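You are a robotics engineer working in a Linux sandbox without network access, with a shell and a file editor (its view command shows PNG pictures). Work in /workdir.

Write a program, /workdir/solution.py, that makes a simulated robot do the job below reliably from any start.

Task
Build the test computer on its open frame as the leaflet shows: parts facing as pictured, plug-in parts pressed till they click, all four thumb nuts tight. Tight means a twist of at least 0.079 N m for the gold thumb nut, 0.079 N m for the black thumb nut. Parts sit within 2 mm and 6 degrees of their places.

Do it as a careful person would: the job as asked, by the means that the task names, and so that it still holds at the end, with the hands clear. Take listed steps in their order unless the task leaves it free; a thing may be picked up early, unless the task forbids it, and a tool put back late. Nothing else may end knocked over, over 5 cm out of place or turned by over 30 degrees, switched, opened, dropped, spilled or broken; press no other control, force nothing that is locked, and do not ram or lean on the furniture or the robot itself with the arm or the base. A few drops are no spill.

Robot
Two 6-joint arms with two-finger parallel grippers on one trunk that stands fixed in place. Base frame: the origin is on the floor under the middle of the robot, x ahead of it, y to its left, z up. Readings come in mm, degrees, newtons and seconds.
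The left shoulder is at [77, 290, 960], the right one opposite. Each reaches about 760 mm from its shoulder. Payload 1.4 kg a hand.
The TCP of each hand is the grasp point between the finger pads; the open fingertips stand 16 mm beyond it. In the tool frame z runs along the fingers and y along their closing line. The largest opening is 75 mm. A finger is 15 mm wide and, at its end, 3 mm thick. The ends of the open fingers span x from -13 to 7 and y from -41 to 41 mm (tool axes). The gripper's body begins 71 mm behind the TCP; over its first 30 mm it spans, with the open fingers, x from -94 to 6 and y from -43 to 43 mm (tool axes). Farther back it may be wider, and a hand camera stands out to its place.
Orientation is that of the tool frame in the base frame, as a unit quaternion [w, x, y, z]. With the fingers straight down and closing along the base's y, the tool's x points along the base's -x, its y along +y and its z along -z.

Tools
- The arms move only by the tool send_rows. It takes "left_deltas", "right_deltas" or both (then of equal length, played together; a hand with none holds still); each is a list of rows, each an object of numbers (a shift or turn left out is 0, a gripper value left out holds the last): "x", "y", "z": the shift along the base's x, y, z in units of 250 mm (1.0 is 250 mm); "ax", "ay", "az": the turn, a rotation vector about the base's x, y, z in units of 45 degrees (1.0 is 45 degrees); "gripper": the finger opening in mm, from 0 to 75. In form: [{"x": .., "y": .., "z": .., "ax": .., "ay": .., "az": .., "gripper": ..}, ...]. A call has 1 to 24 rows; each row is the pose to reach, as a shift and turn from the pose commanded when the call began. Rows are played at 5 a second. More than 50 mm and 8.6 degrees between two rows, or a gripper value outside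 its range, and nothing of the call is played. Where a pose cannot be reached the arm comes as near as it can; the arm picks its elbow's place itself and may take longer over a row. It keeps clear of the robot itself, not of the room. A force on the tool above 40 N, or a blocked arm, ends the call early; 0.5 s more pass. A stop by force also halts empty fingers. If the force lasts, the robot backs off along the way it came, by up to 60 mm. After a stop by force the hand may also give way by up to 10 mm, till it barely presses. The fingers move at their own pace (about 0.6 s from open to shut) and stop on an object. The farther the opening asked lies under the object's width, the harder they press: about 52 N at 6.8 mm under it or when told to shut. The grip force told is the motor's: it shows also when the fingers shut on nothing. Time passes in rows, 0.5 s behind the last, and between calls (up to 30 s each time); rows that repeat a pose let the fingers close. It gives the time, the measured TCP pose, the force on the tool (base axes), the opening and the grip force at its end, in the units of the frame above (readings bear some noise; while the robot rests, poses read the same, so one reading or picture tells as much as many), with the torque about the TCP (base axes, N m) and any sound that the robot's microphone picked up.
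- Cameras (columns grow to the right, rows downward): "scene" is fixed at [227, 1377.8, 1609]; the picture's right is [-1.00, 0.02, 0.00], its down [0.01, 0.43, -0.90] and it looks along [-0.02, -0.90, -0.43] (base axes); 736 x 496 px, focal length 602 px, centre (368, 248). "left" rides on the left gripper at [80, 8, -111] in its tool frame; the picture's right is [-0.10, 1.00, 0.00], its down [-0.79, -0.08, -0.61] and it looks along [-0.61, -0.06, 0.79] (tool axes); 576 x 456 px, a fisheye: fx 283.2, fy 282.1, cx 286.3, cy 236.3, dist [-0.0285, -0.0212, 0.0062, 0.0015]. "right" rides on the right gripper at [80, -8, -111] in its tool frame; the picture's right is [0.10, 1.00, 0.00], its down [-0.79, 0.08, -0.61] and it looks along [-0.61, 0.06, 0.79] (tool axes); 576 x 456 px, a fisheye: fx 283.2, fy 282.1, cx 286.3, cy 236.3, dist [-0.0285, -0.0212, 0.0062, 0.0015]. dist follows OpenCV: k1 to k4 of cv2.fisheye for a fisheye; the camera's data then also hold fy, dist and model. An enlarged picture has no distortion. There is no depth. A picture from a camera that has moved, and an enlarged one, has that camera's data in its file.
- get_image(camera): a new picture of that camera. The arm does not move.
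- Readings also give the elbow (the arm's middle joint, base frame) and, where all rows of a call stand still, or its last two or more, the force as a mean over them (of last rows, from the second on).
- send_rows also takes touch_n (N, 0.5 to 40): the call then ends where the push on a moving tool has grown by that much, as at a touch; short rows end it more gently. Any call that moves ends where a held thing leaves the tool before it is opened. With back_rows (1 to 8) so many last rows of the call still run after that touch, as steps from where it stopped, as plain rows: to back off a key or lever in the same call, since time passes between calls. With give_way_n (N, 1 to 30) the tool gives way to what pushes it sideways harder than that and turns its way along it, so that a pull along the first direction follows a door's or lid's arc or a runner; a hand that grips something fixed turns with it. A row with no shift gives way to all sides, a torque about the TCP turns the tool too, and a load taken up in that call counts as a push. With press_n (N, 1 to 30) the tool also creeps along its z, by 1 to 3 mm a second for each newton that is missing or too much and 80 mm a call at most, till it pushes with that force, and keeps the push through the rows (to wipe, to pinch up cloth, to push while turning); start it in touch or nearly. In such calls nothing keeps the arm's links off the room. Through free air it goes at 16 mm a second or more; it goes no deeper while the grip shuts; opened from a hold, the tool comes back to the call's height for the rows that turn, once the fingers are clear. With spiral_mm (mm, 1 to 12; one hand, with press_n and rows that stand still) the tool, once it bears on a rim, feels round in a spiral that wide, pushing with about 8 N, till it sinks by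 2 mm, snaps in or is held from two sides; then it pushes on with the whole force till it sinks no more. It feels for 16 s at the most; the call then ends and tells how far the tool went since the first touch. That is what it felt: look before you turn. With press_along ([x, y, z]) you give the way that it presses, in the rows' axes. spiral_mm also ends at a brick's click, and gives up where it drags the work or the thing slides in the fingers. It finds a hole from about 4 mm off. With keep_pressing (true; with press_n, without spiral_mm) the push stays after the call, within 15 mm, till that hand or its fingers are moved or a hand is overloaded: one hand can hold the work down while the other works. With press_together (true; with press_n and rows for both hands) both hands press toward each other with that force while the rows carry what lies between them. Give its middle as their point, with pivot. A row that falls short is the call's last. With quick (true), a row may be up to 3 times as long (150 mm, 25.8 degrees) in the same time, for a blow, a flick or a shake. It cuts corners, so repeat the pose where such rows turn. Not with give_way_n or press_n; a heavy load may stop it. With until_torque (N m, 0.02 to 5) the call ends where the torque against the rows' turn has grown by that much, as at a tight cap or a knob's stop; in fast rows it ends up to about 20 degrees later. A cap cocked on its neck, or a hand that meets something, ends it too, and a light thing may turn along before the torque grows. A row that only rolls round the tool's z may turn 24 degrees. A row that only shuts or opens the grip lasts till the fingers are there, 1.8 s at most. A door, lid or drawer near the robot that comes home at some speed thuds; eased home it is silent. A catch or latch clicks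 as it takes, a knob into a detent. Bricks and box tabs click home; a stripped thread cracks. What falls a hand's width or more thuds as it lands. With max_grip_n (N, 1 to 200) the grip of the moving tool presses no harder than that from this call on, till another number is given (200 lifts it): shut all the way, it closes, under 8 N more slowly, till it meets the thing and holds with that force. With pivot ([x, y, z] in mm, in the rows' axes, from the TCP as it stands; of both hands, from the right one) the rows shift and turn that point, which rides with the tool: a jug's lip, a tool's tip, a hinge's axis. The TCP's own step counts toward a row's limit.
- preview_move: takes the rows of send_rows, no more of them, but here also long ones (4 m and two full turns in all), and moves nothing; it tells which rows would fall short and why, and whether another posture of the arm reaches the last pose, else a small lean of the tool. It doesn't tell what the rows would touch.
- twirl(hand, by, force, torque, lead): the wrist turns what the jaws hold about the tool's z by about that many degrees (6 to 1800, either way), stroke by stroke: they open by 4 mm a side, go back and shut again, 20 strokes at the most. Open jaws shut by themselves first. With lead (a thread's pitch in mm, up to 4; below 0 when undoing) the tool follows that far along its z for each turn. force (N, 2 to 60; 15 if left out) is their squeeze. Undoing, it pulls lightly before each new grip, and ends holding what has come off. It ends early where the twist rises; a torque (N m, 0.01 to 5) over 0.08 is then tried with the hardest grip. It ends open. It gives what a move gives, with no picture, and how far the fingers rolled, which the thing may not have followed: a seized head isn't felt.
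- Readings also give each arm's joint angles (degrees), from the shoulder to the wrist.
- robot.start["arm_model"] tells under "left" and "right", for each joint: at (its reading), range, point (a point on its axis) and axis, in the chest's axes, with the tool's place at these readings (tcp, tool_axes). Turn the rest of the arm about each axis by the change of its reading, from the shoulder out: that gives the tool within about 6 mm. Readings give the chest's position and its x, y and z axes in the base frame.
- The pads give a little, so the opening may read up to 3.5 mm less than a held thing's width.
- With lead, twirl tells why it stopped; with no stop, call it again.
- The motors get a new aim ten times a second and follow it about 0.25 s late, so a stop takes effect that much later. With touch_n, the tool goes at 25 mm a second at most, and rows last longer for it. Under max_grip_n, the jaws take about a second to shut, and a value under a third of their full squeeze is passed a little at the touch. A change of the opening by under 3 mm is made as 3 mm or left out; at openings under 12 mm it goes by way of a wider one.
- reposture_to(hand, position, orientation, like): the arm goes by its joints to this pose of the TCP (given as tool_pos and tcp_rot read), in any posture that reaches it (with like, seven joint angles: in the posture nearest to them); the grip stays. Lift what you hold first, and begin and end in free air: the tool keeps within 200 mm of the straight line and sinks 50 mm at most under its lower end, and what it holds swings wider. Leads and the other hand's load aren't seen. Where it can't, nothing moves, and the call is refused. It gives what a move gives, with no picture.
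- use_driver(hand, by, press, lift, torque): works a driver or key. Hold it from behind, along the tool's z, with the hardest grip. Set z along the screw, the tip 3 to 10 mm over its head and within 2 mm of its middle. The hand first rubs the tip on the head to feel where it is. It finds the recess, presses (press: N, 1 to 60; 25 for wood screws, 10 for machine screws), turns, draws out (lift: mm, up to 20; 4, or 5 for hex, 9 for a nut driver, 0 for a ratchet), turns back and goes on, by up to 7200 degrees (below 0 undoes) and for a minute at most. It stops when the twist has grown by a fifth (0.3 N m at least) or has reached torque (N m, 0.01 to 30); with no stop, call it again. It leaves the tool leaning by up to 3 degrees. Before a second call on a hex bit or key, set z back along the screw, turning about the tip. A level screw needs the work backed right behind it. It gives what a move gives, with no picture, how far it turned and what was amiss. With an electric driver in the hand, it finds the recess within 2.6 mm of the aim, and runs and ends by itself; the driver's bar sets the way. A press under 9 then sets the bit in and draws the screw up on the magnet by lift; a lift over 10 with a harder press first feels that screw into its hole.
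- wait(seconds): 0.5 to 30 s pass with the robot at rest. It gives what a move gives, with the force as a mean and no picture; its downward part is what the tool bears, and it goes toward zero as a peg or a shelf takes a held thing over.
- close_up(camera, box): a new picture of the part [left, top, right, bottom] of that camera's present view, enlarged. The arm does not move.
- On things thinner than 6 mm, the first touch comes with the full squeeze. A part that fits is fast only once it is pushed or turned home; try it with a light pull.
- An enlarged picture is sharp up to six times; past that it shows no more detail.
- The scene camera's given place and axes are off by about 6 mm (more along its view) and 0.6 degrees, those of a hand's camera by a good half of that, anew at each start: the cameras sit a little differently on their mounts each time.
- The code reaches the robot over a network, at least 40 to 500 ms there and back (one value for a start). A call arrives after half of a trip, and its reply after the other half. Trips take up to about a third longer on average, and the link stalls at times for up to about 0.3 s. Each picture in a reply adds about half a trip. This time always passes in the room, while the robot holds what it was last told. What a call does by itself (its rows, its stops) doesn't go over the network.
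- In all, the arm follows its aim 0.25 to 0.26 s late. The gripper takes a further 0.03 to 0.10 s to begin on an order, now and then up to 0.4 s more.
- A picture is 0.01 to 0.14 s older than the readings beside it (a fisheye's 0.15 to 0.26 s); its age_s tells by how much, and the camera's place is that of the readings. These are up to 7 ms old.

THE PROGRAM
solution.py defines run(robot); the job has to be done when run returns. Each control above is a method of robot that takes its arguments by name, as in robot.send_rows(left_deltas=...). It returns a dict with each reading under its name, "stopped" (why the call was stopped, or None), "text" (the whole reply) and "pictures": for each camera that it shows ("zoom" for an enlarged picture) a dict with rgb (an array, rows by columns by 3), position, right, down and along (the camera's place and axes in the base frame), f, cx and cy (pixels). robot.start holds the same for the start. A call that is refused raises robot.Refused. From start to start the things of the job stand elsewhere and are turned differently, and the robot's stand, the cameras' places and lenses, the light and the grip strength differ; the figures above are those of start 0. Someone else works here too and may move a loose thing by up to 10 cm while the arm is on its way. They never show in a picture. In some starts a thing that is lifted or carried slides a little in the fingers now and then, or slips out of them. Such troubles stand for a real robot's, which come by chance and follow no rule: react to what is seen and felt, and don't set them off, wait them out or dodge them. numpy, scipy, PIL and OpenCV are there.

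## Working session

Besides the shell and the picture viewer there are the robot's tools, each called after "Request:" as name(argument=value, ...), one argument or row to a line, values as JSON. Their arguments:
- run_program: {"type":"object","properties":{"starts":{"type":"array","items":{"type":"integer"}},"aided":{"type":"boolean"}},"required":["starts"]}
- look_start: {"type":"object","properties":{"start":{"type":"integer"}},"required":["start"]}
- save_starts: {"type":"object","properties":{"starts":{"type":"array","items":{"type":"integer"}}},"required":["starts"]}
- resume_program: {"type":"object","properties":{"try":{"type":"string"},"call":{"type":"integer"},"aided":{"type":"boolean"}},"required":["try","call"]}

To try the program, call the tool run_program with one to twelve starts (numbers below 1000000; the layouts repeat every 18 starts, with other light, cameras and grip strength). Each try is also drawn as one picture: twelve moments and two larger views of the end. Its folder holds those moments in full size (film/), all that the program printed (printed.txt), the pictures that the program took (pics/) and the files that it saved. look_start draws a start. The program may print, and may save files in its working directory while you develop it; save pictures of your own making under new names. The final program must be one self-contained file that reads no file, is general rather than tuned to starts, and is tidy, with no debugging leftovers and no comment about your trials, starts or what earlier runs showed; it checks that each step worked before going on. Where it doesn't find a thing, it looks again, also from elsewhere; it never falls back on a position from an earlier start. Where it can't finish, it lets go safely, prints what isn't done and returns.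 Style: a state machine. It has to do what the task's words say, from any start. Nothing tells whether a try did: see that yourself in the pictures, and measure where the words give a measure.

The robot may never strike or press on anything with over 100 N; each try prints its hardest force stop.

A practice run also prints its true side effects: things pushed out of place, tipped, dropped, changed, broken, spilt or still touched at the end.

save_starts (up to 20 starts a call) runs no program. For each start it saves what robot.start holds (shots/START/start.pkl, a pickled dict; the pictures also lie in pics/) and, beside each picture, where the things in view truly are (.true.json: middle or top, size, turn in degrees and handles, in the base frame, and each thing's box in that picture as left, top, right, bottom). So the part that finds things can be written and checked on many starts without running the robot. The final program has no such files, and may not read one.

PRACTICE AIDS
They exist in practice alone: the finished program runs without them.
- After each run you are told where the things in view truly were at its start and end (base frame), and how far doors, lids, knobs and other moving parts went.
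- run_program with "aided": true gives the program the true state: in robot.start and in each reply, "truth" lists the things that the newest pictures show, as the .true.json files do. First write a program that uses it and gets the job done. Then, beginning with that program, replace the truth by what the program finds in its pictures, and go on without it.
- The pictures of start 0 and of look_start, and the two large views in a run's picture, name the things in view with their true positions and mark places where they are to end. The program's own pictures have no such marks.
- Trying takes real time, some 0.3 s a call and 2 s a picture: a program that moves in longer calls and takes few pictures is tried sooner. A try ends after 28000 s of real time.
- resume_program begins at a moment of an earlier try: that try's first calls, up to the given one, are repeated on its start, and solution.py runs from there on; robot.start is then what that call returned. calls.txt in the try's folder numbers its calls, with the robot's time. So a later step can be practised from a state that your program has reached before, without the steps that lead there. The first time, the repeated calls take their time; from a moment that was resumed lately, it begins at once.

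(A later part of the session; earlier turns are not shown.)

```bash
cd /workdir && cat src/f_arm.py src/i_skills.py
```

```text
# ---------------------------------------------------------------------- arms

class Trouble(Exception):
    """A step did not go as it should."""


class Arm:
    """One arm. Poses given to it are true ones: it allows for calibration, friction, load and soft joints."""

    STIFFNESS = np.array([80.0, 80.0, 80.0, 10.0, 10.0, 10.0]) * 1000 * np.pi / 180
    LAG = np.array([0.25, 0.75, 0.6, 0.55, 0.45, 0.33])
    RUN_UP = np.array([0.35, 0.8, 0.8, 0.8, 0.7, 0.7])

    def __init__(self, robot, side, belief):
        self.robot, self.side, self.chain = robot, side, Chain(side)
        self.posture = Posture(np.zeros(6), np.zeros(6))
        self.note(robot.start)
        self.aim = self.posture.q.copy()
        self.lens = View(robot.start["pictures"][side])
        self.calibration = Calibration(self.chain, inverse(self.chain.tool(self.aim)) @ self.lens.read, belief)
        self.leads = np.array([-self.LAG, self.LAG])
        self.resting = self.chain.joints(pose((350, 430 * self.chain.mirror, 1000), hand_axes(10 * self.chain.mirror, 8)))
        self.goal, self.load, self.gain, self.oriented = self.aim.copy(), None, np.ones(3), False

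    @property
    def tool(self):
        return self.calibration.tool(self.posture)

    @property
    def eye(self):
        return self.calibration.eye(self.posture)

    def note(self, reply):
        w, x, y, z = reply[self.side + "_tcp_rot"]
        self.posture.q = self.chain.joints(pose(reply[self.side + "_tool_pos"], Rotation.from_quat((x, y, z, w)).as_matrix()))
        self.opening, self.force = reply[self.side + "_gripper_width"], np.array(reply[self.side + "_ft_force"])
        self.moment = np.array(reply[self.side + "_moment"])
        self.reply, self.heard = reply, " ".join(line for line in reply["text"].splitlines() if line.startswith("heard"))

    def picture(self, box=None):
        if box is None:
            picture = self.robot.get_image(camera=self.side)["pictures"][self.side]
        else:
            picture = self.robot.close_up(camera=self.side, box=[float(edge) for edge in box])["pictures"]["zoom"]
        view = View(picture, gain=self.gain)
        self.posture.q = self.chain.joints(view.read @ inverse(self.calibration.mount))
        self.calibration.wander(1.0)
        view.eye = self.eye
        return view

    def yielding(self, q, force, point):
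        """Degrees that the joints give way to a force at a point in the tool frame."""
        points, hinges, tool = self.chain.links(q)
        return (np.cross(apply(tool, point) - points, force) * hinges).sum(1) / self.STIFFNESS

    def command(self, q, way):
        """The joint command under which the arm stops at q when it comes from a given side."""
        aim = q + self.leads.mean(0) + way * (self.leads[1] - self.leads[0]) / 2
        if self.load is not None:
            aim = aim + self.yielding(q, UP * self.load.kind.weight, apply(self.load.local, self.load.kind.centre))
        return aim

    def play(self, aims, **options):
        """Sends joint commands as rows."""
        aims = [np.clip(aim, np.maximum(JOINT_LOW, (-180, -180, 16, -180, -180, -180)) + 0.1, JOINT_HIGH - 0.1) for aim in aims]
        while aims:
            part, aims, start = aims[:24], aims[24:], self.chain.tool(self.aim)
            steps = [np.r_[(tool[:3, 3] - start[:3, 3]) / 250, turn_of(tool[:3, :3] @ start[:3, :3].T) / 45]
                     for tool in map(self.chain.tool, part)]
            rows = [dict(zip(("x", "y", "z", "ax", "ay", "az"), map(float, step))) for step in steps]
            self.note(self.robot.send_rows(**{self.side + "_deltas": rows}, **options))
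            self.calibration.wander(np.abs(part[-1] - self.aim).max())
            for aim in part:
                self.posture.trend = np.clip(self.posture.trend + (aim - self.aim) / self.LAG, -1, 1)
                self.aim = aim
            if self.reply["stopped"] or "out of reach" in self.reply["text"]:
                reason = self.reply["stopped"] or "out of reach"
                self.relax()
                raise Trouble(f"the {self.side} arm was stopped: {reason}")

    def relax(self):
        """Makes the present pose the commanded one."""
        self.aim, self.goal = self.posture.q.copy(), self.posture.q.copy()
        tool = self.chain.tool(self.aim)
        x, y, z, w = Rotation.from_matrix(tool[:3, :3]).as_quat()
        self.note(self.robot.reposture_to(hand=self.side, position=tool[:3, 3].tolist(), orientation=[w, x, y, z]))

    def timed(self, aims, speed):
        """Rows along a string of commands that start and end gently. speed: millimetres a row at the most."""
        aims = np.array([self.aim, *aims])
        shares = np.linspace(0, 1, 9)[1:, None]
        fine = np.vstack([aims[:1], *(a + shares * (b - a) for a, b in zip(aims, aims[1:]))])
        tools = [self.chain.tool(q) for q in fine]
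        steps = [gap(a, b) for a, b in zip(tools, tools[1:])]
        clock = np.cumsum([0.0] + [max(far / speed, wide / min(7.5, speed / 3)) + 1e-9 for far, wide in steps])
        count = math.ceil(clock[-1]) + 2
        pace = np.minimum(np.minimum(np.arange(1, count + 1), np.arange(count, 0, -1)), 3.0)
        pace = np.full(count, 1.0) if count < 5 else pace
        while clock[-1] * pace.max() / pace.sum() > 1.0:
            pace = np.insert(pace, len(pace) // 2, pace.max())
        moments = np.cumsum(pace) / pace.sum() * clock[-1]
        rows = np.stack([np.interp(moments, clock, joint) for joint in fine.T], 1)
        return [*rows, rows[-1]]

    def commands(self, path):
        """Commands for a string of joint positions, each leading in the direction in which the joint moves."""
        aims, way, last = [], self.posture.trend, self.goal
        for q in path:
            way = np.clip(way + (q - last) / 0.1, -1, 1)
            aims.append(self.command(q, way))
            last = q
        return aims

    def follow(self, path, speed=40.0):
        self.play(self.timed(self.commands(path), speed))
        self.goal = path[-1]

    def line(self, start, end):
        """Joint positions along the straight way between two poses."""
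        count = math.ceil(max(gap(start, end)) / 8) + 1
        path = [self.calibration.exact(blend(start, end, share)) for share in np.linspace(0, 1, count + 1)[1:]]
        return [within_range(q) for q in path]

    def slide(self, tool, speed=12.0):
        self.follow(self.line(self.tool, tool), speed)

    def approach(self, tool, back):
        """Comes to a pose from a little way back, with every joint running up from a known side."""
        start = within_range(self.calibration.exact(shifted(tool, back)))
        step = self.calibration.exact(tool) - start
        way = np.where(np.abs(step) > 0.15, np.sign(step), (1, 1, 1, 1, 1, self.chain.mirror))
        q = self.calibration.exact(tool, way)
        behind = q - way * np.maximum(np.abs(step), self.RUN_UP)
        first, second, last = self.command(behind, -way), self.command(behind, way), self.command(q, way)
        count = max(4, math.ceil(norm(back) / 6))
        rows = self.timed([first], 15.0) + [second + (last - second) * share for share in np.linspace(0, 1, count + 1)]
        self.play([*rows, last])
        self.goal, side = q, (way > 0).astype(int)
        miss = np.clip(q - self.posture.q, -1.0, 1.0)
        self.leads[side, np.arange(6)] += 0.65 * miss
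        self.leads[1 - side, np.arange(6)] += 0.3 * miss

    def push(self, tool, force, point, rows=5):
        """Aims at a pose and leans toward it with a force that acts at a point in the tool frame."""
        q = self.calibration.exact(tool)
        aim = self.command(q, np.zeros(6)) + self.yielding(q, force, point)
        self.play([self.aim + (aim - self.aim) * share for share in (*np.linspace(0, 1, rows + 1)[1:], 1.0)])
        self.goal = self.posture.q.copy()

    def spin(self, tool, angle, step, force=np.zeros(3)):
        """Turns the hand from a pose about the vertical through its grasp point, by so many degrees a row."""
        count = math.ceil(abs(angle) / step)
        shares = np.r_[0.5, np.arange(1.5, count + 1), count + 1] / (count + 1)
        path = [self.calibration.exact(pose(tool[:3, 3], rz(angle * share) @ tool[:3, :3])) for share in shares]
        aims = [aim + self.yielding(q, force, np.zeros(3)) for aim, q in zip(self.commands(path), path)]
        self.play([*aims, aims[-1]], quick=step > 8)
        self.goal = path[-1]

    def grip(self, opening, squeeze=200.0):
        rows = [{"gripper": float(np.clip(opening, 0, 75))}] * 2
        self.note(self.robot.send_rows(**{self.side + "_deltas": rows}, max_grip_n=float(squeeze)))


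def within_range(q):
    return np.clip(q, np.maximum(JOINT_LOW, (-180, -180, 18, -180, -180, -180)), JOINT_HIGH)


# ---------------------------------------------------------------------- goals

class Seat:
    """Where a part belongs. rim: how far above it the part meets its socket. early: how far above it to let go."""

    good_enough = 16.0

    def __init__(self, name, local, rim, early=0.0, upright=2.0):
        self.name, self.local, self.rim, self.early, self.upright = name, local, rim, early, upright
        self.computer = self.part = None

    def poses(self, kind):
        count = 24 if kind.repeats > 4 else kind.repeats
        return np.array([self.computer.pose @ self.local @ pose(axes=rz(360 * k / count)) for k in range(count)])

    def options(self, planner, thing, grasps):
        """The poses that count as seated, with the cost and finger room for each arm and grasp."""
        places = self.poses(thing.kind)
        released = np.array([raised(place, self.early) for place in places])
        relief = planner.relief(thing, extra=[(thing.shape, released[0])])
        return (places, *planner.standing_costs(grasps, released, relief, self.upright))


class Aside:
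    """Any free place on the mat outside a banned region."""

    good_enough = 40.0

    def __init__(self, banned):
        self.banned = banned

    def options(self, planner, thing, grasps):
        relief = planner.relief(thing)
        places = planner.bench_places(thing.kind, relief, thing.kind.rests, self.banned)
        costs, rooms = planner.standing_costs(grasps, places, relief)
        return places, costs + 6.0 * (places[:, 2, 2] < 0.9)[:, None, None], rooms


def seats():
    """The leaflet's steps in their order."""
    def on_board(x, y, z):
        return pose(np.add(BOARD_ON_FRAME, (x, y, z)))

    x, y = CPU_AT
    return [Seat("mainboard", on_board(0, 0, 0), 9.3),
            *(Seat("gold nut", on_board(-HOLE_SPREAD, side * HOLE_SPREAD, 0), 7.7, 6.0, 30.0) for side in (1, -1)),
            Seat("processor", on_board(x, y, 2.9), 2.6),
            Seat("contact frame", on_board(x, y, 5.9), 13.7),
            Seat("heat sink", on_board(-13, 53, 1), 3.8),
            *(Seat("black nut", on_board(x, y + side * STUD_SPREAD, 12.9), 6.7, 5.0, 30.0) for side in (1, -1)),
            Seat("power module", on_board(-4, -76, 1), 9.9),
            *(Seat("memory", on_board(slot, 0, 1), 5.9) for slot in (-44, -63)),
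            Seat("cooler", on_board(x, y, 7.6), 5.3),
            Seat("fan", on_board(x + CRADLE_AT[0], y, 7.6 + CRADLE_AT[2] + 40), 18.0, 10.0),
            Seat("button", pose((-62, -99, PLATE_TOP)), 5.2),
            Seat("drive", pose((35, -101, PLATE_TOP + 1)), 21.0),
            Seat("card", on_board(16, 76, 1), 9.3)]


# --------------------------------------------------------------------- skills

OUTLOOKS = (((400, 430, 1000), 10, 5), ((400, 150, 1000), -20, 5), ((500, 130, 990), -25, 20), ((520, 380, 990), -15, 20))


class Skills:
    """What the hands can do, each with a check that it worked."""

    def __init__(self, scene):
        self.scene, self.planner, self.arms = scene, Planner(scene), scene.arms

    # ---- moving and looking

    def travel(self, arm, q):
        if self.scene.bench.local is None or not arm.oriented:
            arm.follow([q])
        else:
            arm.follow(self.planner.way(arm, q), 40.0 if arm.load is None else 30.0)

    def go(self, arm, tool):
        self.travel(arm, within_range(arm.calibration.exact(tool)))

    def park(self, arm):
        if np.abs(arm.goal - arm.resting).max() > 1.0:
            self.travel(arm, arm.resting)

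    def make_way(self, arm):
        """Sends the other arm out of the way."""
        self.park(self.arms[arm is self.arms[0]])

    def look_from(self, arm, outlook, first=False):
        (x, y, z), yaw, pitch = outlook
        mirror = arm.chain.mirror
        self.make_way(arm)
        self.travel(arm, arm.chain.joints(pose((x, y * mirror, z), hand_axes(yaw * mirror, pitch))))
        if arm.load is None and arm.opening < 70:
            arm.grip(75)
        if not arm.oriented:
            self.scene.calibrate(arm)
        if first:
            self.scene.orient(arm)
        if arm.oriented:
            self.scene.scan(arm)

    # ---- taking and leaving

    def pick(self, move, thing):
        """Takes a thing from above. False if it turns out to lie otherwise than planned."""
        arm, scene = move.arm, self.scene
        self.make_way(arm)
        if arm.opening < 70:
            arm.grip(75)
        self.go(arm, raised(thing.pose @ move.grasp, self.headroom(thing, move.grasp)))
        scene.belief.loosen(thing, variances((1.0, 1.0, 0.1, 0.2, 0.2, 2.0)))
        if not self.scene.look_at(arm, thing):
            thing.local = None
            scene.scan(arm)
            return False
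        grasp = Grasps([move.grasp], [move.width], [0.0])
        costs, rooms = self.planner.standing_costs(grasp, thing.pose[None], self.planner.relief())
        if not np.isfinite(costs[0, self.arms.index(arm), 0]) or gap(move.place, thing.pose)[0] > 15:
            return False
        arm.grip(move.width + 2 * Relief.GAPS[rooms[0, 0]])
        arm.slide(raised(thing.pose @ move.grasp, 12.0))
        self.close_on(arm, thing, move.grasp, move.width, 10.0 * UP)
        arm.slide(raised(arm.tool, 35.0), 8.0)
        self.check_hold(arm)
        return True

    def headroom(self, thing, grasp):
        """How far to raise a grasp so that the fingers are over the thing."""
        tips = apply(thing.pose @ grasp, (0, 0, TIP))
        return max(apply(thing.pose, thing.shape.corners)[:, 2].max() - tips[2] + 18.0, 35.0)

    def close_on(self, arm, thing, grasp, width, back):
        """Brings the open fingers round a thing and shuts them."""
        for attempt in range(4):
            arm.approach(thing.pose @ grasp, back)
            if attempt == 0 and not self.scene.look_at(arm, thing):
                raise Trouble(f"the {thing.name} is not between the fingers")
            miss = (inverse(thing.pose @ grasp) @ arm.tool)[:3, 3]
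            trace("close_on miss", miss)
            if np.all(np.abs(miss) < (1.5, 1.5, 1.0)):
                break
        arm.grip(0)
        trace("gripped", arm.opening, width)
        if not -4.0 < arm.opening - width < 2.5:
            arm.grip(width + 12)
            raise Trouble(f"the fingers shut to {arm.opening:.0f} mm on the {thing.name}")
        held = inverse(thing.pose) @ arm.tool
        square = turn(np.degrees(np.cross(held[:3, 1], grasp[:3, 1]))) if thing.kind.repeats <= 4 else np.eye(3)
        held = pose(held[:3, 3] + grasp[:3, 1] * ((grasp[:3, 3] - held[:3, 3]) @ grasp[:3, 1]), square @ held[:3, :3])
        thing.put(inverse(held), variances((1.0, 0.4, 0.8, 0.8, 2.0, 0.8)), arm)
        arm.load, thing.width = thing, width

    def check_hold(self, arm):
        thing = arm.load
        if arm.opening < thing.width - 4.5:
            self.lose(arm)
            raise Trouble(f"the {thing.name} slipped out of the fingers")

    def lose(self, arm):
        arm.load.local, arm.load.hand, arm.load = None, None, None

    def let_go(self, arm, opening, spread=(1.0, 1.0, 1.0, 1.5, 1.5, 2.0)):
        thing, place = arm.load, arm.load.pose
        arm.grip(opening)
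        thing.put(place, variances(spread))
        arm.load = None

    # ---- fitting

    def miss(self, thing, place):
        """The largest sideways error at the lower corners of a part, and its height over its place."""
        local = inverse(place) @ thing.pose
        low = thing.shape.low[2]
        feet = thing.shape.corners[thing.shape.corners[:, 2] < low + 0.5] * (1, 1, 1)
        errors = apply(local, feet) - feet
        if thing.kind.repeats > 4:
            errors = errors.mean(0, keepdims=True)
        return errors[np.hypot(errors[:, 0], errors[:, 1]).argmax(), :2], errors[:, 2]

    def sight_in(self, arm, thing, place):
        """Measures the held part and the computer in one picture."""
        scene = self.scene
        points = apply(thing.pose, thing.shape.corners)
        points = np.vstack([points[points[:, 2] < points[:, 2].min() + 45], place[:3, 3]])
        scene.belief.loosen(thing, variances((0.2, 0.05, 0.2, 0.1, 0.5, 0.1)))
        scene.belief.loosen(scene.computer, variances((0.1, 0.1, 0.02, 0.02, 0.02, 0.05)))
        view = scene.zoom(arm, points, 22.0) if thing.shape.radius < 100 else scene.picture(arm)
        return [scene.measure(arm, view, item) for item in (scene.computer, thing)]

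    def hover(self, arm, thing, local, height):
        """Brings a held part just over its socket."""
        computer = self.scene.computer
        self.go(arm, raised(computer.pose @ local, height + 14.0) @ inverse(thing.local))
        self.check_hold(arm)
        self.sight_in(arm, thing, computer.pose @ local)
        for attempt in range(6):
            arm.approach(raised(computer.pose @ local, height) @ inverse(thing.local), 10.0 * UP)
            if attempt < 2:
                self.sight_in(arm, thing, computer.pose @ local)
            across, heights = self.miss(thing, computer.pose @ local)
            trace("hover", across, heights.min(), heights.max(), arm.goal - arm.posture.q)
            if norm(across) < 0.7:
                break

    def enter(self, arm, thing, local, rim):
        """Lowers a part from just over its socket. True if it went in."""
        place = self.scene.computer.pose @ local
        arm.slide(raised(place, max(rim - 5.0, -1.5)) @ inverse(thing.local), 2.5)
        across, heights = self.miss(thing, place)
        trace("enter", across, heights.min(), heights.max(), arm.force)
        return heights.max() < rim - 1.2

    def bear_down(self, arm, thing, place, force):
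        """Presses a held part straight down where it stands."""
        foot = apply(thing.local, (0, 0, thing.shape.low[2]))
        arm.push(arm.tool, -force * UP, foot)
        across, heights = self.miss(thing, place)
        trace("bear", force, across, heights.min(), heights.max(), arm.force, arm.heard)

    def ease(self, arm):
        arm.push(arm.tool, np.zeros(3), np.zeros(3), 3)

    def withdraw(self, arm, height=40.0):
        arm.slide(raised(arm.tool, height), 8.0)

    def join(self, thing, local):
        """Makes a fitted part one with the computer."""
        computer = self.scene.computer
        computer.shape = joined([(computer.shape, pose()), (thing.shape, local)])
        self.scene.things.remove(thing)
        thing.local = None
```

```bash
cd /workdir && cat src/g_sight.py src/d_models.py
```

```text
# --------------------------------------------------------------------- scene

def in_holder(name, height=5.0, axes=None):
    return pose(np.add(RACK_AT, (*HOLDERS[name][:2], height)), axes)


STORED = [("mainboard", pose((0, 0, 21.6)), (1.5, 1.5, 0.3, 0.3, 0.3, 1.0)),
          ("processor", pose((-150, 60, 16)), (4, 4, 0.3, 0.5, 0.5, 7)),
          ("contact frame", pose((-150, -35, 16)), (8, 5, 1.5, 1, 8, 3)),
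          ("memory", in_holder("near memory", 4, ry(3.4)), (0.5, 0.5, 0.5, 0.4, 3, 0.4)),
          ("memory", in_holder("far memory", 4, ry(-3.4)), (0.5, 0.5, 0.5, 0.4, 3, 0.4)),
          ("power module", in_holder("power", 4), (0.5, 0.5, 0.5, 2, 0.5, 0.7)),
          ("drive", in_holder("drive", 4), (0.5, 1.0, 0.5, 2, 0.5, 0.7)),
          ("card", in_holder("card", 4), (0.5, 1.0, 0.5, 3, 0.5, 0.5)),
          ("cooler", in_holder("cooler", 4), (1, 1, 0.5, 1, 1, 1)),
          ("fan", in_holder("fan", 44), (1, 1, 0.5, 1, 2, 1))]
LANDMARKS = (("mainboard",), ("memory", "power module", "drive", "card"))
LOOSE = ["frame", "heat sink", "gold nut", "gold nut", "button", "black nut", "black nut"]
LYING, TILTED = np.array([1.0, 1.0, 0.3, 0.5, 0.5, 1.0]), np.array([1.0, 1.0, 4.0, 8.0, 8.0, 1.0])


def across_sight(view, point):
    return np.linalg.svd((point - view.eye[:3, 3])[None])[2][1:]


class Scene:
    """The bench and all that is on it, kept up to date from the hands' pictures."""

    def __init__(self, robot):
        self.belief = Belief()
        self.arms = [Arm(robot, side, self.belief) for side in ("left", "right")]
        common = np.zeros((6, len(self.belief.covariance)))
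        for arm in self.arms:
            common[:, arm.calibration.slot][:, Calibration.STAND] = lever(pose((500, 0, BENCH_TOP)), arm.chain.base).T
        self.belief.covariance += common.T @ variances((40, 40, 8, 0.7, 0.7, 2.5)) @ common
        self.kinds = catalogue()
        self.mat = mat_model()
        self.bench = Thing("bench", Kind(joined([(self.mat, pose()), *trays()]), MAT, 0.0), self.belief)
        stocks = [[(self.kinds[name].shape, stored) for name, stored, _ in STORED if name in names] for names in LANDMARKS]
        self.landmarks = [Thing("tray", Kind(joined([tray, *stock]), TRAY, 0.0), self.belief) for tray, stock in zip(trays(), stocks)]
        self.fingers = Thing("fingers", Kind(hand_shape(75.0), FINGER, 0.0), self.belief)
        self.things = [Thing(name, self.kinds[name], self.belief) for name in [entry[0] for entry in STORED] + LOOSE]
        self.computer = self.named("frame")[0]

    def named(self, name):
        return [thing for thing in self.things if thing.name == name]

    def placed(self):
        return [thing for thing in self.things if thing.local is not None]

    def scenery(self, *without):
        """Shapes and poses of all that a camera may see."""
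        hands = [(hand_shape(round(arm.opening, 1)), arm.tool) for arm in self.arms if self.fingers not in without]
        if any(thing in self.landmarks for thing in without):
            return [(self.mat, self.bench.pose), *hands]
        return [(thing.shape, thing.pose) for thing in [self.bench, *self.placed()]
                if thing.local is not None and thing not in without] + hands

    # ---- measuring

    def match(self, arm, view, thing):
        """Fits a thing to a picture, as widely as the doubt about it asks."""
        view.eye = arm.eye
        middle, radius = thing.middle, min(thing.shape.radius, 150.0)
        rows = thing.rows(middle) - arm.calibration.eye_rows(arm.posture, middle)
        sight = middle - view.eye[:3, 3]
        noise = variances([0.08] * 3 + [math.degrees(0.08 / radius)] * 3)
        noise[:3, :3] += np.outer(sight, sight) * (0.14 / radius) ** 2
        match = Match([view], thing.shape, thing.pose, self.belief.doubt(rows) + noise, self.scenery(thing)).solve()
        match.rows, match.colours = rows, match.colouring()
        match.quality = math.sqrt(match.support * match.colours) * (match.count >= 8)
        return match

    def adopt(self, match):
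        self.belief.learn(match.rows, match.prior, match.twist, match.covariance)

    def measure(self, arm, view, thing, least=0.42):
        match = self.match(arm, view, thing)
        good = match.quality >= least and match.surprise < 7.0
        trace("measure", thing.name, match, good, view, self)
        if good:
            self.adopt(match)
            view.eye, thing.seen = arm.eye, True
        return good

    def exposure(self, view, thing, frame=None):
        """The share of a thing that is in a picture and not hidden."""
        points = apply(thing.pose if frame is None else frame, thing.shape.edges.mean(1)[::len(thing.shape.edges) // 60 + 1])
        reach = np.linalg.norm(points - view.eye[:3, 3], axis=1)
        depth = cast(self.scenery(thing), view.eye[:3, 3], unit(points - view.eye[:3, 3]))[0]
        return np.mean(view.shows(view.project(points)) & (depth > reach - 5))

    def zoom(self, arm, points, margin=10.0):
        """An enlarged picture of some points and their surroundings."""
        lens = arm.lens
        lens.eye = arm.eye
        pixels = lens.project(np.asarray(points))
        low, high = pixels.min(0), pixels.max(0)
        least = max(48.0 * (lens.rays((low + high) / 2) @ lens.eye[:3, 2]) ** 2, 16.0)
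        half = min(max((high - low).max() / 2 + margin / lens.grain(np.mean(points, axis=0)), least), 200.0)
        middle = np.clip((low + high) / 2, half + 1, lens.size - half - 1)
        return self.picture(arm, [*(middle - half), *(middle + half)])

    def picture(self, arm, box=None):
        """A new picture, with its exposure and tint set by what is known to be in it."""
        view = arm.picture(box)
        if arm.oriented:
            pixels = np.stack(np.meshgrid(*(np.linspace(4, size - 5, 24) for size in view.size)), -1).reshape(-1, 2)
            _, colour, normal, _ = cast(self.scenery(), view.eye[:3, 3], view.rays(pixels))
            expected, seen = shaded(colour, normal), sample(view.blurred(1.5), pixels)
            good = ~np.isnan(expected[:, 0]) & (likeness(seen, expected) > 0.25) & view.shows(pixels)
            if good.sum() > 40:
                view.rgb, view.blurs = view.rgb * np.float32(np.median((expected[good] + 5) / (seen[good] + 5), axis=0)), {}
        return view

    def look_at(self, arm, thing, least=0.45):
        """Measures a thing in an enlarged picture."""
        doubt = self.belief.doubt(thing.rows(thing.middle) - arm.calibration.eye_rows(arm.posture, thing.middle))
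        margin = 8.0 + min(1.5 * math.sqrt(np.trace(doubt[:3, :3])), 30.0)
        return self.measure(arm, self.zoom(arm, apply(thing.pose, thing.shape.corners), margin), thing, least)

    # ---- getting to know the cameras and the bench

    def calibrate(self, arm):
        """Learns from the fingers how the camera sits, and from the mat how it tints."""
        view = arm.picture()
        pixels = np.stack(np.meshgrid(*(np.arange(0, size, 4) for size in view.size)), -1).reshape(-1, 2)
        colours = sample(view.rgb, pixels[view.rays(pixels)[:, 2] < -0.5])
        mat = colours[likeness(colours, np.array(MAT, float)) > 0.5]
        if len(mat) > 200:
            arm.gain = arm.gain * MAT / np.median(mat, axis=0)
        self.fingers.shape = hand_shape(round(arm.opening, 1))
        self.fingers.put(pose(), np.zeros((6, 6)), arm)
        tips = [(x, y * (arm.opening / 2 + 10), z) for x, z in ((7, TIP), (-30, -20)) for y in (-1, 1)]
        return self.measure(arm, self.zoom(arm, apply(arm.tool, tips)), self.fingers, 0.3)

    def orient(self, arm):
        """Finds the trays in an arm's first pictures, with the help of the parts stored on them."""
        view = arm.picture()
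        if self.bench.local is None:
            arm.oriented = any(self.try_bench(arm, view, pixel) for pixel in self.spots(view, self.kinds["mainboard"], None))
            for thing, (_, stored, spread) in zip(self.things, STORED if arm.oriented else ()):
                thing.put(self.bench.pose @ stored, variances(spread))
            return
        for tray in sorted(self.landmarks, key=lambda tray: view.grain(tray.middle)):
            view.eye = arm.eye
            if self.exposure(view, tray) > 0.75 and view.grain(tray.middle) < 1.7:
                arm.oriented |= self.look_at(arm, tray, 0.55)

    def try_bench(self, arm, view, pixel):
        """Takes a green patch for the mainboard on its tray, and sees whether that fits."""
        stored, before = STORED[0][1], self.belief.covariance.copy()
        point = view.on_level(pixel, BENCH_TOP + stored[2, 3])
        for thing in (self.bench, *self.landmarks):
            thing.put(pose(point - stored[:3, 3]), np.zeros((6, 6)))
        self.belief.tie(across_sight(view, point) @ arm.calibration.eye_rows(arm.posture, point)[:3], np.eye(2) * 20.0 ** 2)
        if not self.look_at(arm, self.landmarks[0], 0.58):
            self.bench.local, self.belief.covariance = None, before
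        return self.bench.local is not None

    # ---- finding things

    def ground(self, view):
        """For a grid of pixels: the colours expected, and where nothing new can be made out."""
        grid = np.stack(np.meshgrid(*(np.arange(0, size, 2) for size in view.size)), -1)
        x, y, _ = np.moveaxis(apply(inverse(self.bench.pose), view.on_level(grid, BENCH_TOP + 20)), -1, 0)
        inside = (x > BENCH_X[0] - 60) & (x < 330) & (y > BENCH_Y[0]) & (y < BENCH_Y[1] + 30) & view.shows(grid)
        expected = np.full((*inside.shape, 3), np.nan)
        _, colour, normal, _ = cast(self.scenery(), view.eye[:3, 3], view.rays(grid[inside]))
        expected[inside] = shaded(colour, normal)
        return expected

    def spots(self, view, kind, expected):
        """Pixels where a patch of the kind's colour shows that nothing known accounts for."""
        seen = view.blurred(0.7)[::2, ::2]
        like = likeness(seen, kind.mark)
        if expected is not None and kind.shape.radius < 20:
            like = np.maximum(like, likeness(seen, 0.75 * kind.mark + 0.25 * expected))
        mask = like > 0.4
        if expected is not None:
            known = np.isnan(expected[..., 0]) | (likeness(np.nan_to_num(expected), kind.mark) > 0.4)
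            mask &= (like > likeness(seen, expected)) & ~known
        size = 1 + 2 * (kind.shape.radius > 40)
        mask = cv2.morphologyEx(mask.astype(np.uint8), cv2.MORPH_OPEN, np.ones((2, 2) if size == 1 else (size, size)))
        mask = cv2.morphologyEx(mask, cv2.MORPH_CLOSE, np.ones((size, size)))
        _, _, stats, centres = cv2.connectedComponentsWithStats(mask)
        found = []
        for cells, pixel in zip(stats[1:, cv2.CC_STAT_AREA], 2 * centres[1:]):
            area = cells * (2 * view.grain(view.on_level(pixel, BENCH_TOP + 10))) ** 2
            if 0.1 * kind.patch < area < 6 * kind.shape.radius ** 2 and view.rays(pixel)[2] < -0.25:
                found.append((abs(math.log(area / kind.patch)), pixel))
        return [pixel for _, pixel in sorted(found, key=lambda entry: entry[0])[:4]]

    def support(self, point):
        """Height of what lies under a point."""
        fixed = [(thing.shape, thing.pose) for thing in (self.bench, self.computer) if thing.local is not None]
        offsets = np.array([(0, 0, 0), (4, 0, 0), (-4, 0, 0), (0, 4, 0), (0, -4, 0)])
        drops = [cast(fixed, np.r_[point[:2], BENCH_TOP + 300] + offset, -UP[None])[0][0] for offset in offsets]
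        return BENCH_TOP + 300 - min(np.median(drops), 300.0)

    def guesses(self, view, thing, ray):
        """Rated resting poses that put the thing's coloured patch on a ray, best first."""
        kind, origin, others = thing.kind, view.eye[:3, 3], self.scenery(thing)
        random = np.random.default_rng(0)
        jitter = random.normal(size=(48, 6)) * (*[0.1 * kind.shape.radius + 0.5] * 2, 0, 0, 0, 8)
        rated = []
        for rank, rest in enumerate(kind.rests):
            height = apply(rest, kind.mark_at)[2]
            floor = self.support(origin + ray * (BENCH_TOP + height - origin[2]) / ray[2])
            point = origin + ray * (floor + height - origin[2]) / ray[2]
            for yaw in range(0, 360 // kind.repeats if abs(rest[2, 2]) > 0.99 else 360, 30):
                frame = pose(axes=rz(yaw)) @ rest
                frame = shifted(frame, point - apply(frame, kind.mark_at))
                frames = twisted(frame, apply(frame, kind.shape.middle), jitter)
                scores = Pattern(view, kind.shape, frame, others).rate(frames)
                rated.append((scores.max() * (1.0 if rank == 0 else 0.96), frames[scores.argmax()]))
        return sorted(rated, key=lambda entry: -entry[0])

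    def try_pose(self, arm, view, thing, frame, spread):
        """Fits a thing from a guess that was read off this picture. Gives the fit and the belief that goes with it."""
        before = self.belief.covariance.copy()
        thing.put(frame, variances(spread * (80, 80, 1, 1, 1, 10)))
        rows = thing.rows(thing.middle) - arm.calibration.eye_rows(arm.posture, thing.middle)
        self.belief.tie(across_sight(view, thing.middle) @ rows[:3], np.eye(2) * (0.06 * thing.shape.radius + 0.6) ** 2)
        match = self.match(arm, view, thing)
        match.belief, self.belief.covariance, thing.local = self.belief.covariance, before, None
        return match

    def identify(self, arm, view, thing, pixel):
        """Looks whether a coloured patch is the thing, and how it lies."""
        ray = view.rays(pixel)
        guesses = self.guesses(view, thing, ray)
        if guesses[0][0] < 0.25:
            return False
        if thing.shape.radius < 90 * view.grain(guesses[0][1][:3, 3]):
            view = self.zoom(arm, apply(guesses[0][1], thing.shape.corners), 0.5 * thing.shape.radius)
            guesses = self.guesses(view, thing, ray)
            if guesses[0][0] < 0.35:
                return False
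        spread = TILTED if 30 < thing.shape.radius < 120 else LYING
        best = max((self.try_pose(arm, view, thing, frame, spread) for _, frame in guesses[:5]),
                   key=lambda match: match.quality + 0.03 * (lean(match.frame) < 30))
        good = best.quality >= (0.56 if thing.shape.radius < 20 else 0.52) and self.exposure(view, thing, best.frame) > 0.65
        trace("identify", thing.name, best, good, view, self)
        if good:
            self.belief.covariance, thing.local, thing.hand, thing.seen = best.belief, best.guess, None, True
            self.adopt(best)
        return good

    def plainly_shown(self, view, thing):
        return view.grain(thing.middle) < 0.25 + 0.1 * min(thing.shape.radius, 14.0) and self.exposure(view, thing) > 0.7

    def looks_right(self, view, thing):
        """Whether the colours in a wide picture are much as the thing should make them."""
        jitter = np.random.default_rng(0).normal(size=(60, 6)) * (2.5, 2.5, 0.5, 0, 0, 1)
        pattern = Pattern(view, thing.shape, thing.pose, self.scenery(thing))
        return pattern.rate(twisted(thing.pose, thing.middle, jitter)).max() > 0.42

    def scan(self, arm):
        """Takes a wide picture, checks what is known against it and looks in it for what is missing."""
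        view = self.picture(arm)
        things = sorted(self.things, key=lambda thing: -thing.shape.radius)
        for thing in things:
            if thing.local is not None and thing.hand is None and self.plainly_shown(view, thing):
                if not (thing.seen and self.looks_right(view, thing)):
                    self.belief.loosen(thing, variances((1.5, 1.5, 0.1, 0.3, 0.3, 3.0)) * thing.seen)
                    if not self.look_at(arm, thing, 0.52):
                        thing.local, thing.seen = None, False
                    view.eye = arm.eye
        expected = None
        for thing in things:
            if thing.local is None:
                expected = self.ground(view) if expected is None else expected
                if any(self.identify(arm, view, thing, pixel) for pixel in self.spots(view, thing.kind, expected)):
                    expected, view.eye = None, arm.eye


# -------------------------------------------------------------------- models
# A part's axes are those of the finished computer: x away from the viewer of the leaflet, y to the left, z up.

FINGER = (74, 77, 76)
TIP = 16.0
FINGER_LEVELS = ((TIP, -5.9, 0.1, 2.8), (-11.3, -29.7, 0.9, 7.6), (-52.0, -65.4, 3.5, 24.5))


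def hand_body():
    """Gripper body, wrist and camera in the tool frame."""
    return [box((-94, 7), (-43, 43), (-86, -62), None, sharp=False),
            rod(-44, 0, 60, (-200, -86), None, sides=8, sharp=False),
            box((-20, 75), (-12, 12), (-150, -125), None, sharp=False),
            box((-18, 18), (-20, 20), (-25, -1), None, pose((80, 0, -111), ry(-37)), sharp=False)]


@functools.lru_cache(maxsize=64)
def hand_shape(opening):
    solids = hand_body()
    for side in (1, -1):
        rings = [oblong((back, 6.6), (side * (opening / 2 + inner), side * (opening / 2 + outer)), z)
                 for z, back, inner, outer in FINGER_LEVELS]
        solids += [Solid(rings[0], rings[1], FINGER), Solid(rings[1], rings[2], FINGER),
                   box((-94, 7), sorted((side * (opening / 2 + 3), side * (opening / 2 + 25))), (-66, -52), None,
                       sharp=False)]
    return Shape(solids)


GREEN, SILVER, WHITE, BLACK = (50, 88, 62), (166, 170, 168), (172, 172, 158), (34, 35, 35)
BLUE, RED, GREY, PITCH = (52, 92, 150), (142, 54, 49), (58, 60, 60), (18, 18, 18)
BRASS, COPPER, SNOW, TRAY = (140, 118, 58), (176, 111, 68), (212, 215, 205), (139, 140, 128)
GOLD = (150, 125, 55)
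BEVEL = (1.2, 1.2)
CPU_AT, STUD_SPREAD, HOLE_SPREAD = (16.0, -12.0), 42.0, 78.0


def threaded_stud(x, y, zs, colour, width, start):
    """A hexagonal spacer with a pointed thread on it. zs: foot, shoulder and tip."""
    return [rod(x, y, width, zs[:2], colour, sides=6, start=start),
            rod(x, y, 4.1, (zs[1], zs[2] - 1.4), SILVER, sides=10),
            rod(x, y, (4.1, 2.0), (zs[2] - 1.4, zs[2]), SILVER, sides=10)]


def board_model():
    """Origin: the middle of the top face."""
    x, y = CPU_AT
    solids = [box((-85, 85), (-85, 85), (-1.6, 0), GREEN), box((61.5, 85.4), (-59.7, 44.2), (0, 28.2), SILVER),
              box(span(x, 41), span(y, 41), (0, 2.9), WHITE), box(span(x, 32.8), span(y, 32.8), (0, 3), (105, 94, 62)),
              prism([(x - 20.6, y + 20.6), (x - 13.4, y + 20.6), (x - 20.6, y + 13.4)], (0, 5.1), (150, 58, 50)),
              *well(-13, 53, (26.5, 26.5), (0, 4.8), 3, BLACK, BEVEL), box(span(-13, 25), span(53, 25), (0, 1), GREY),
              *well(16, 76, (91.8, 8.3), (0, 10.3), 3, BLUE, BEVEL), box(span(16, 90), span(76, 6), (0, 1), BLUE),
              *well(-4, -76, (56.8, 14.8), (0, 10.9), 3.1, WHITE, BEVEL), box(span(-4, 55), span(-76, 12), (0, 1), WHITE)]
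    solids += [box(span(53.1, 7.3), span(-44 + 11 * k, 7.3), (0, 4.2), GREY) for k in range(7)]
    solids += [rod(36 + 9 * k, 55, 6.4, (0, 7.9), SILVER, sides=10) for k in range(3)]
    for slot in (-44, -63):
        solids += well(slot, 0, (8.3, 139.7), (0, 6.9), 3, BLACK, BEVEL)
        solids.append(box(span(slot, 6), span(0, 138), (0, 1), PITCH))
    for side in (1, -1):
        solids += threaded_stud(x, y + side * STUD_SPREAD, (0, 5.9, 19.6), (110, 112, 110), 8.6, 0)
        solids.append(wall(span(x, 46.8), span(y + side * 21.9, 3), (0, 5.5), WHITE, (0, -side), BEVEL))
        for end in (1, -1):
            solids += [wall(span(x + end * 21.9, 3), span(y + side * 17.2, 12.4), (0, 5.5), WHITE, (-end, 0), BEVEL),
                       rod(end * HOLE_SPREAD, side * HOLE_SPREAD, 9.5, (0, 0.05), SILVER),
                       rod(end * HOLE_SPREAD, side * HOLE_SPREAD, 4.6, (0, 0.08), (85, 88, 85))]
    return Shape(solids)


def processor_model():
    def cut(half, corner):
        return [(half, half), (corner - half, half), (-half, half - corner), (-half, -half), (half, -half)]

    stripe = [(-16.6, 5.7), (-5.7, 16.6), (-9.4, 16.6), (-16.6, 9.4)]
    return Shape([prism(cut(20, 7), (0, 1.6), GREEN), prism(cut(18.5, 7.3), (1.6, 4.7), SILVER),
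                  prism(stripe, (4.7, 4.75), (165, 60, 54))])


def contact_frame_model():
    solids = well(0, 0, (54, 54), (0, 7), 8, RED, BEVEL)
    for side in (1, -1):
        solids += [box((-9, 9), span(side * 38.5, 25), (0, 7), RED),
                   rod(0, side * STUD_SPREAD, 4.7, (6.9, 7.03), (50, 22, 20))]
    return Shape(solids)


PLATE_TOP, BOARD_ON_FRAME = 10.6, (0.0, 20.0, 22.2)


def frame_model():
    """Origin: on the bench under the middle of the plate."""
    arc = np.radians(np.linspace(0, 90, 4))
    arc = 8 * np.c_[np.cos(arc), np.sin(arc)]
    outline = np.vstack([arc @ rz(90 * k)[:2, :2].T + np.multiply(corner, (92, 112))
                         for k, corner in enumerate(((1, 1), (-1, 1), (-1, -1), (1, -1)))])
    z = PLATE_TOP
    solids = [prism(outline, (4.6, z), (60, 61, 61)), box((-88, 88), (-108, 108), (0, 4.6), None, sharp=False),
              *well(35, -101, (76.8, 13.9), (z, z + 22), 3, (170, 94, 44), BEVEL),
              box(span(35, 75), span(-101, 12), (z, z + 1), (80, 46, 28)),
              *well(-62, -99, (22.7, 22.7), (z, z + 5.2), 3, WHITE, BEVEL)]
    for x in (-HOLE_SPREAD, HOLE_SPREAD):
        for y in (-HOLE_SPREAD, HOLE_SPREAD):
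            solids += threaded_stud(x, BOARD_ON_FRAME[1] + y, (z, z + 10, z + 19.3), BRASS, 9.8, 30)
    return Shape(solids)


def nut_model(colour):
    return Shape([rod(0, 0, 13.55, (0, 13.55), colour), rod(0, 0, (13.55, 10.1), (13.55, 14.85), colour),
                  rod(0, 0, 4.5, (-0.02, 1), PITCH, sides=10)])


def heat_sink_model():
    pins = [box(span(4.5 * i, 2.1), span(4.5 * j, 2.1), (4.8, 17.9), (42, 70, 115))
            for i in range(-2, 3) for j in range(-2, 3)]
    return Shape([box((-10, 10), (-10, 10), (0, 4.8), (26, 44, 76)), *pins])


def button_model():
    foot, body = (-7.2, 7.2), (-8, 8)
    return Shape([Solid(oblong(foot, foot, 0), oblong(body, body, 0.8), BLACK), box(body, body, (0.8, 17.1), BLACK),
                  rod(0, 0, 12.5, (17.1, 21.1), (46, 108, 60))])


def memory_model():
    section = [(-3.5, 8), (3.5, 8), (3.5, 31.9), (2.3, 33.1), (-2.3, 33.1), (-3.5, 31.9)]
    return Shape([Solid(*(level(section, y)[:, [0, 2, 1]] for y in (-64.5, 64.5)), (94, 72, 140)),
                  box((-0.7, 0.7), (-66.5, 66.5), (0, 8), None), box((-3.7, 3.7), (33, 63), (28.2, 33.2), SNOW),
                  box((-3.6, 3.6), (10, 50.2), (12.2, 26.6), SNOW)])


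def power_model():
    cans = [rod(-15.1 - 9.4 * k, 1.2, 7.2, (4, 22), SILVER, pose(axes=ry(90)), sides=10) for k in range(3)]
    return Shape([box((-25, 25), (-4, 4), (0, 11.3), WHITE), box((-23.9, 23.9), (-3.9, -2), (11.3, 37.8), (175, 148, 50)),
                  box((-21.3, 1), (-2, 4.2), (11.4, 36.5), GREY), *cans])


def drive_model():
    return Shape([box((-35, 35), (-3.5, 3.5), (0, 100), (70, 126, 130)),
                  box((-35.3, -20.1), (-3.8, 3.8), (94.3, 100.1), SNOW),
                  box((-28.2, 28.2), (-3.55, 0), (31.5, 79.6), SNOW),
                  box((-28.2, 28.2), (-3.55, 0), (79.6, 92), (225, 125, 45))])


def card_model():
    return Shape([box((-72, 70.2), (-0.8, 0.8), (9.3, 68), (128, 60, 62)), box((-42.5, 42.5), (-0.8, 0.8), (0, 9.3), None),
                  box((-66, 43.5), (0.8, 15.9), (16.2, 66), BLACK), box((70.2, 71.2), (-1.8, 17), (9.6, 77.4), SILVER),
                  box((57, 70.2), (0.8, 12.1), (24, 52.6), (42, 74, 125))])


CRADLE_AT = (-34.0, 0.0, 28.0)


def cooler_model():
    x = CRADLE_AT[0]
    solids = [box((-18.5, 18.5), (-18.5, 18.5), (0, 13), COPPER),
              box((-17.9, 17.9), (-39.9, 39.9), (35.5, 103.8), (140, 142, 143)),
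              box((-17.9, 17.9), (-39.9, 39.9), (103.8, 105.8), GREY),
              *well(x, 0, (31.8, 86.6), (26, 46), 3, BLACK, BEVEL), box(span(x, 31.8), (-43.3, 43.3), (26, 28), BLACK)]
    for side in (1, -1):
        solids += [rod(11 * k, side * 26, 6.6, (105.8, 107.9), COPPER, sides=8, start=22.5) for k in (-1, 0, 1)]
        solids.append(box((-14, 14), sorted((side * 9, side * 29)), (13, 35.5), None, sharp=False))
    return Shape(solids)


def fan_model():
    """Origin: the fan's middle. The grille with the bright hub faces -x."""
    solids = [box((-12.5, 12.5), (-40, 40), (-40, 40), (46, 48, 48))]
    for side, hub in ((-1, SILVER), (1, (46, 48, 48))):
        face = pose((12.5 * side, 0, 0), ry(90 * side))
        solids += [rod(0, 0, 75, (0, 0.02), None, face, sharp=False), rod(0, 0, 27.6, (0, 0.5), hub, face, sharp=side < 0)]
        solids += [rod(i * 35.4, j * 35.4, 6, (0, 0.05), SILVER, face, sides=10) for i in (1, -1) for j in (1, -1)]
    return Shape(solids)


def board_tray_model():
    """Origin: on the bench under the middle of the mainboard."""
    return Shape([box((-192.9, 73), (-104, 104), (0, 4), TRAY), box((-65, 65), (-65, 65), (4, 19.5), None, sharp=False),
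                  box(span(-150, 22), span(60, 22), (4, 16), TRAY),
                  *(box(span(-150, 24), span(-35 + side * 28.3, 15.5), (4, 16), TRAY) for side in (1, -1))])


HOLDERS = {"near memory": (-115.2, 30, 8.3, 140, 12), "far memory": (-72.3, 30, 8.3, 140, 12),
           "power": (-93.2, -87.2, 57.3, 15, 13.2), "drive": (32, -33, 77, 14.3, 24.4),
           "card": (52, -97.3, 92, 8.3, 12.3), "fan": (-11.2, 60, 32, 87, 15.8), "cooler": (102, 60, 44, 44, 14.7)}


def rack_model():
    """The tray with the upright holders. Origin: on the bench under its middle."""
    solids = [box((-141, 141), (-119.7, 119.7), (0, 4), TRAY)]
    for x, y, length, width, height in HOLDERS.values():
        solids += well(x, y, (length, width), (4, height), 3, TRAY, BEVEL)
    return Shape(solids)


MAT, BENCH_TOP = (110, 138, 152), 740.0
BENCH_X, BENCH_Y, RACK_AT = (-240.0, 560.0), (-780.0, 175.0), (-51.9, -535.0, 0.0)


def mat_model():
    """The mat, the leaflet's stand and a keep-out block over other people's things."""
    leaflet = pose((284, -221, 0), rz(-5))
    return Shape([Solid(oblong((-122, 95), (-205, 205), 0), oblong((60, 95), (-205, 205), 270), None, leaflet, sharp=False),
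                  box(BENCH_X, (-1600, BENCH_Y[1]), (-30, 0), MAT, sharp=False),
                  box(BENCH_X, (-1600, BENCH_Y[0]), (0, 5), None, sharp=False),
                  box(BENCH_X, (-1600, BENCH_Y[0] - 100), (0, 90), None, sharp=False)])


def trays():
    return [(board_tray_model(), pose()), (rack_model(), pose(RACK_AT))]
```

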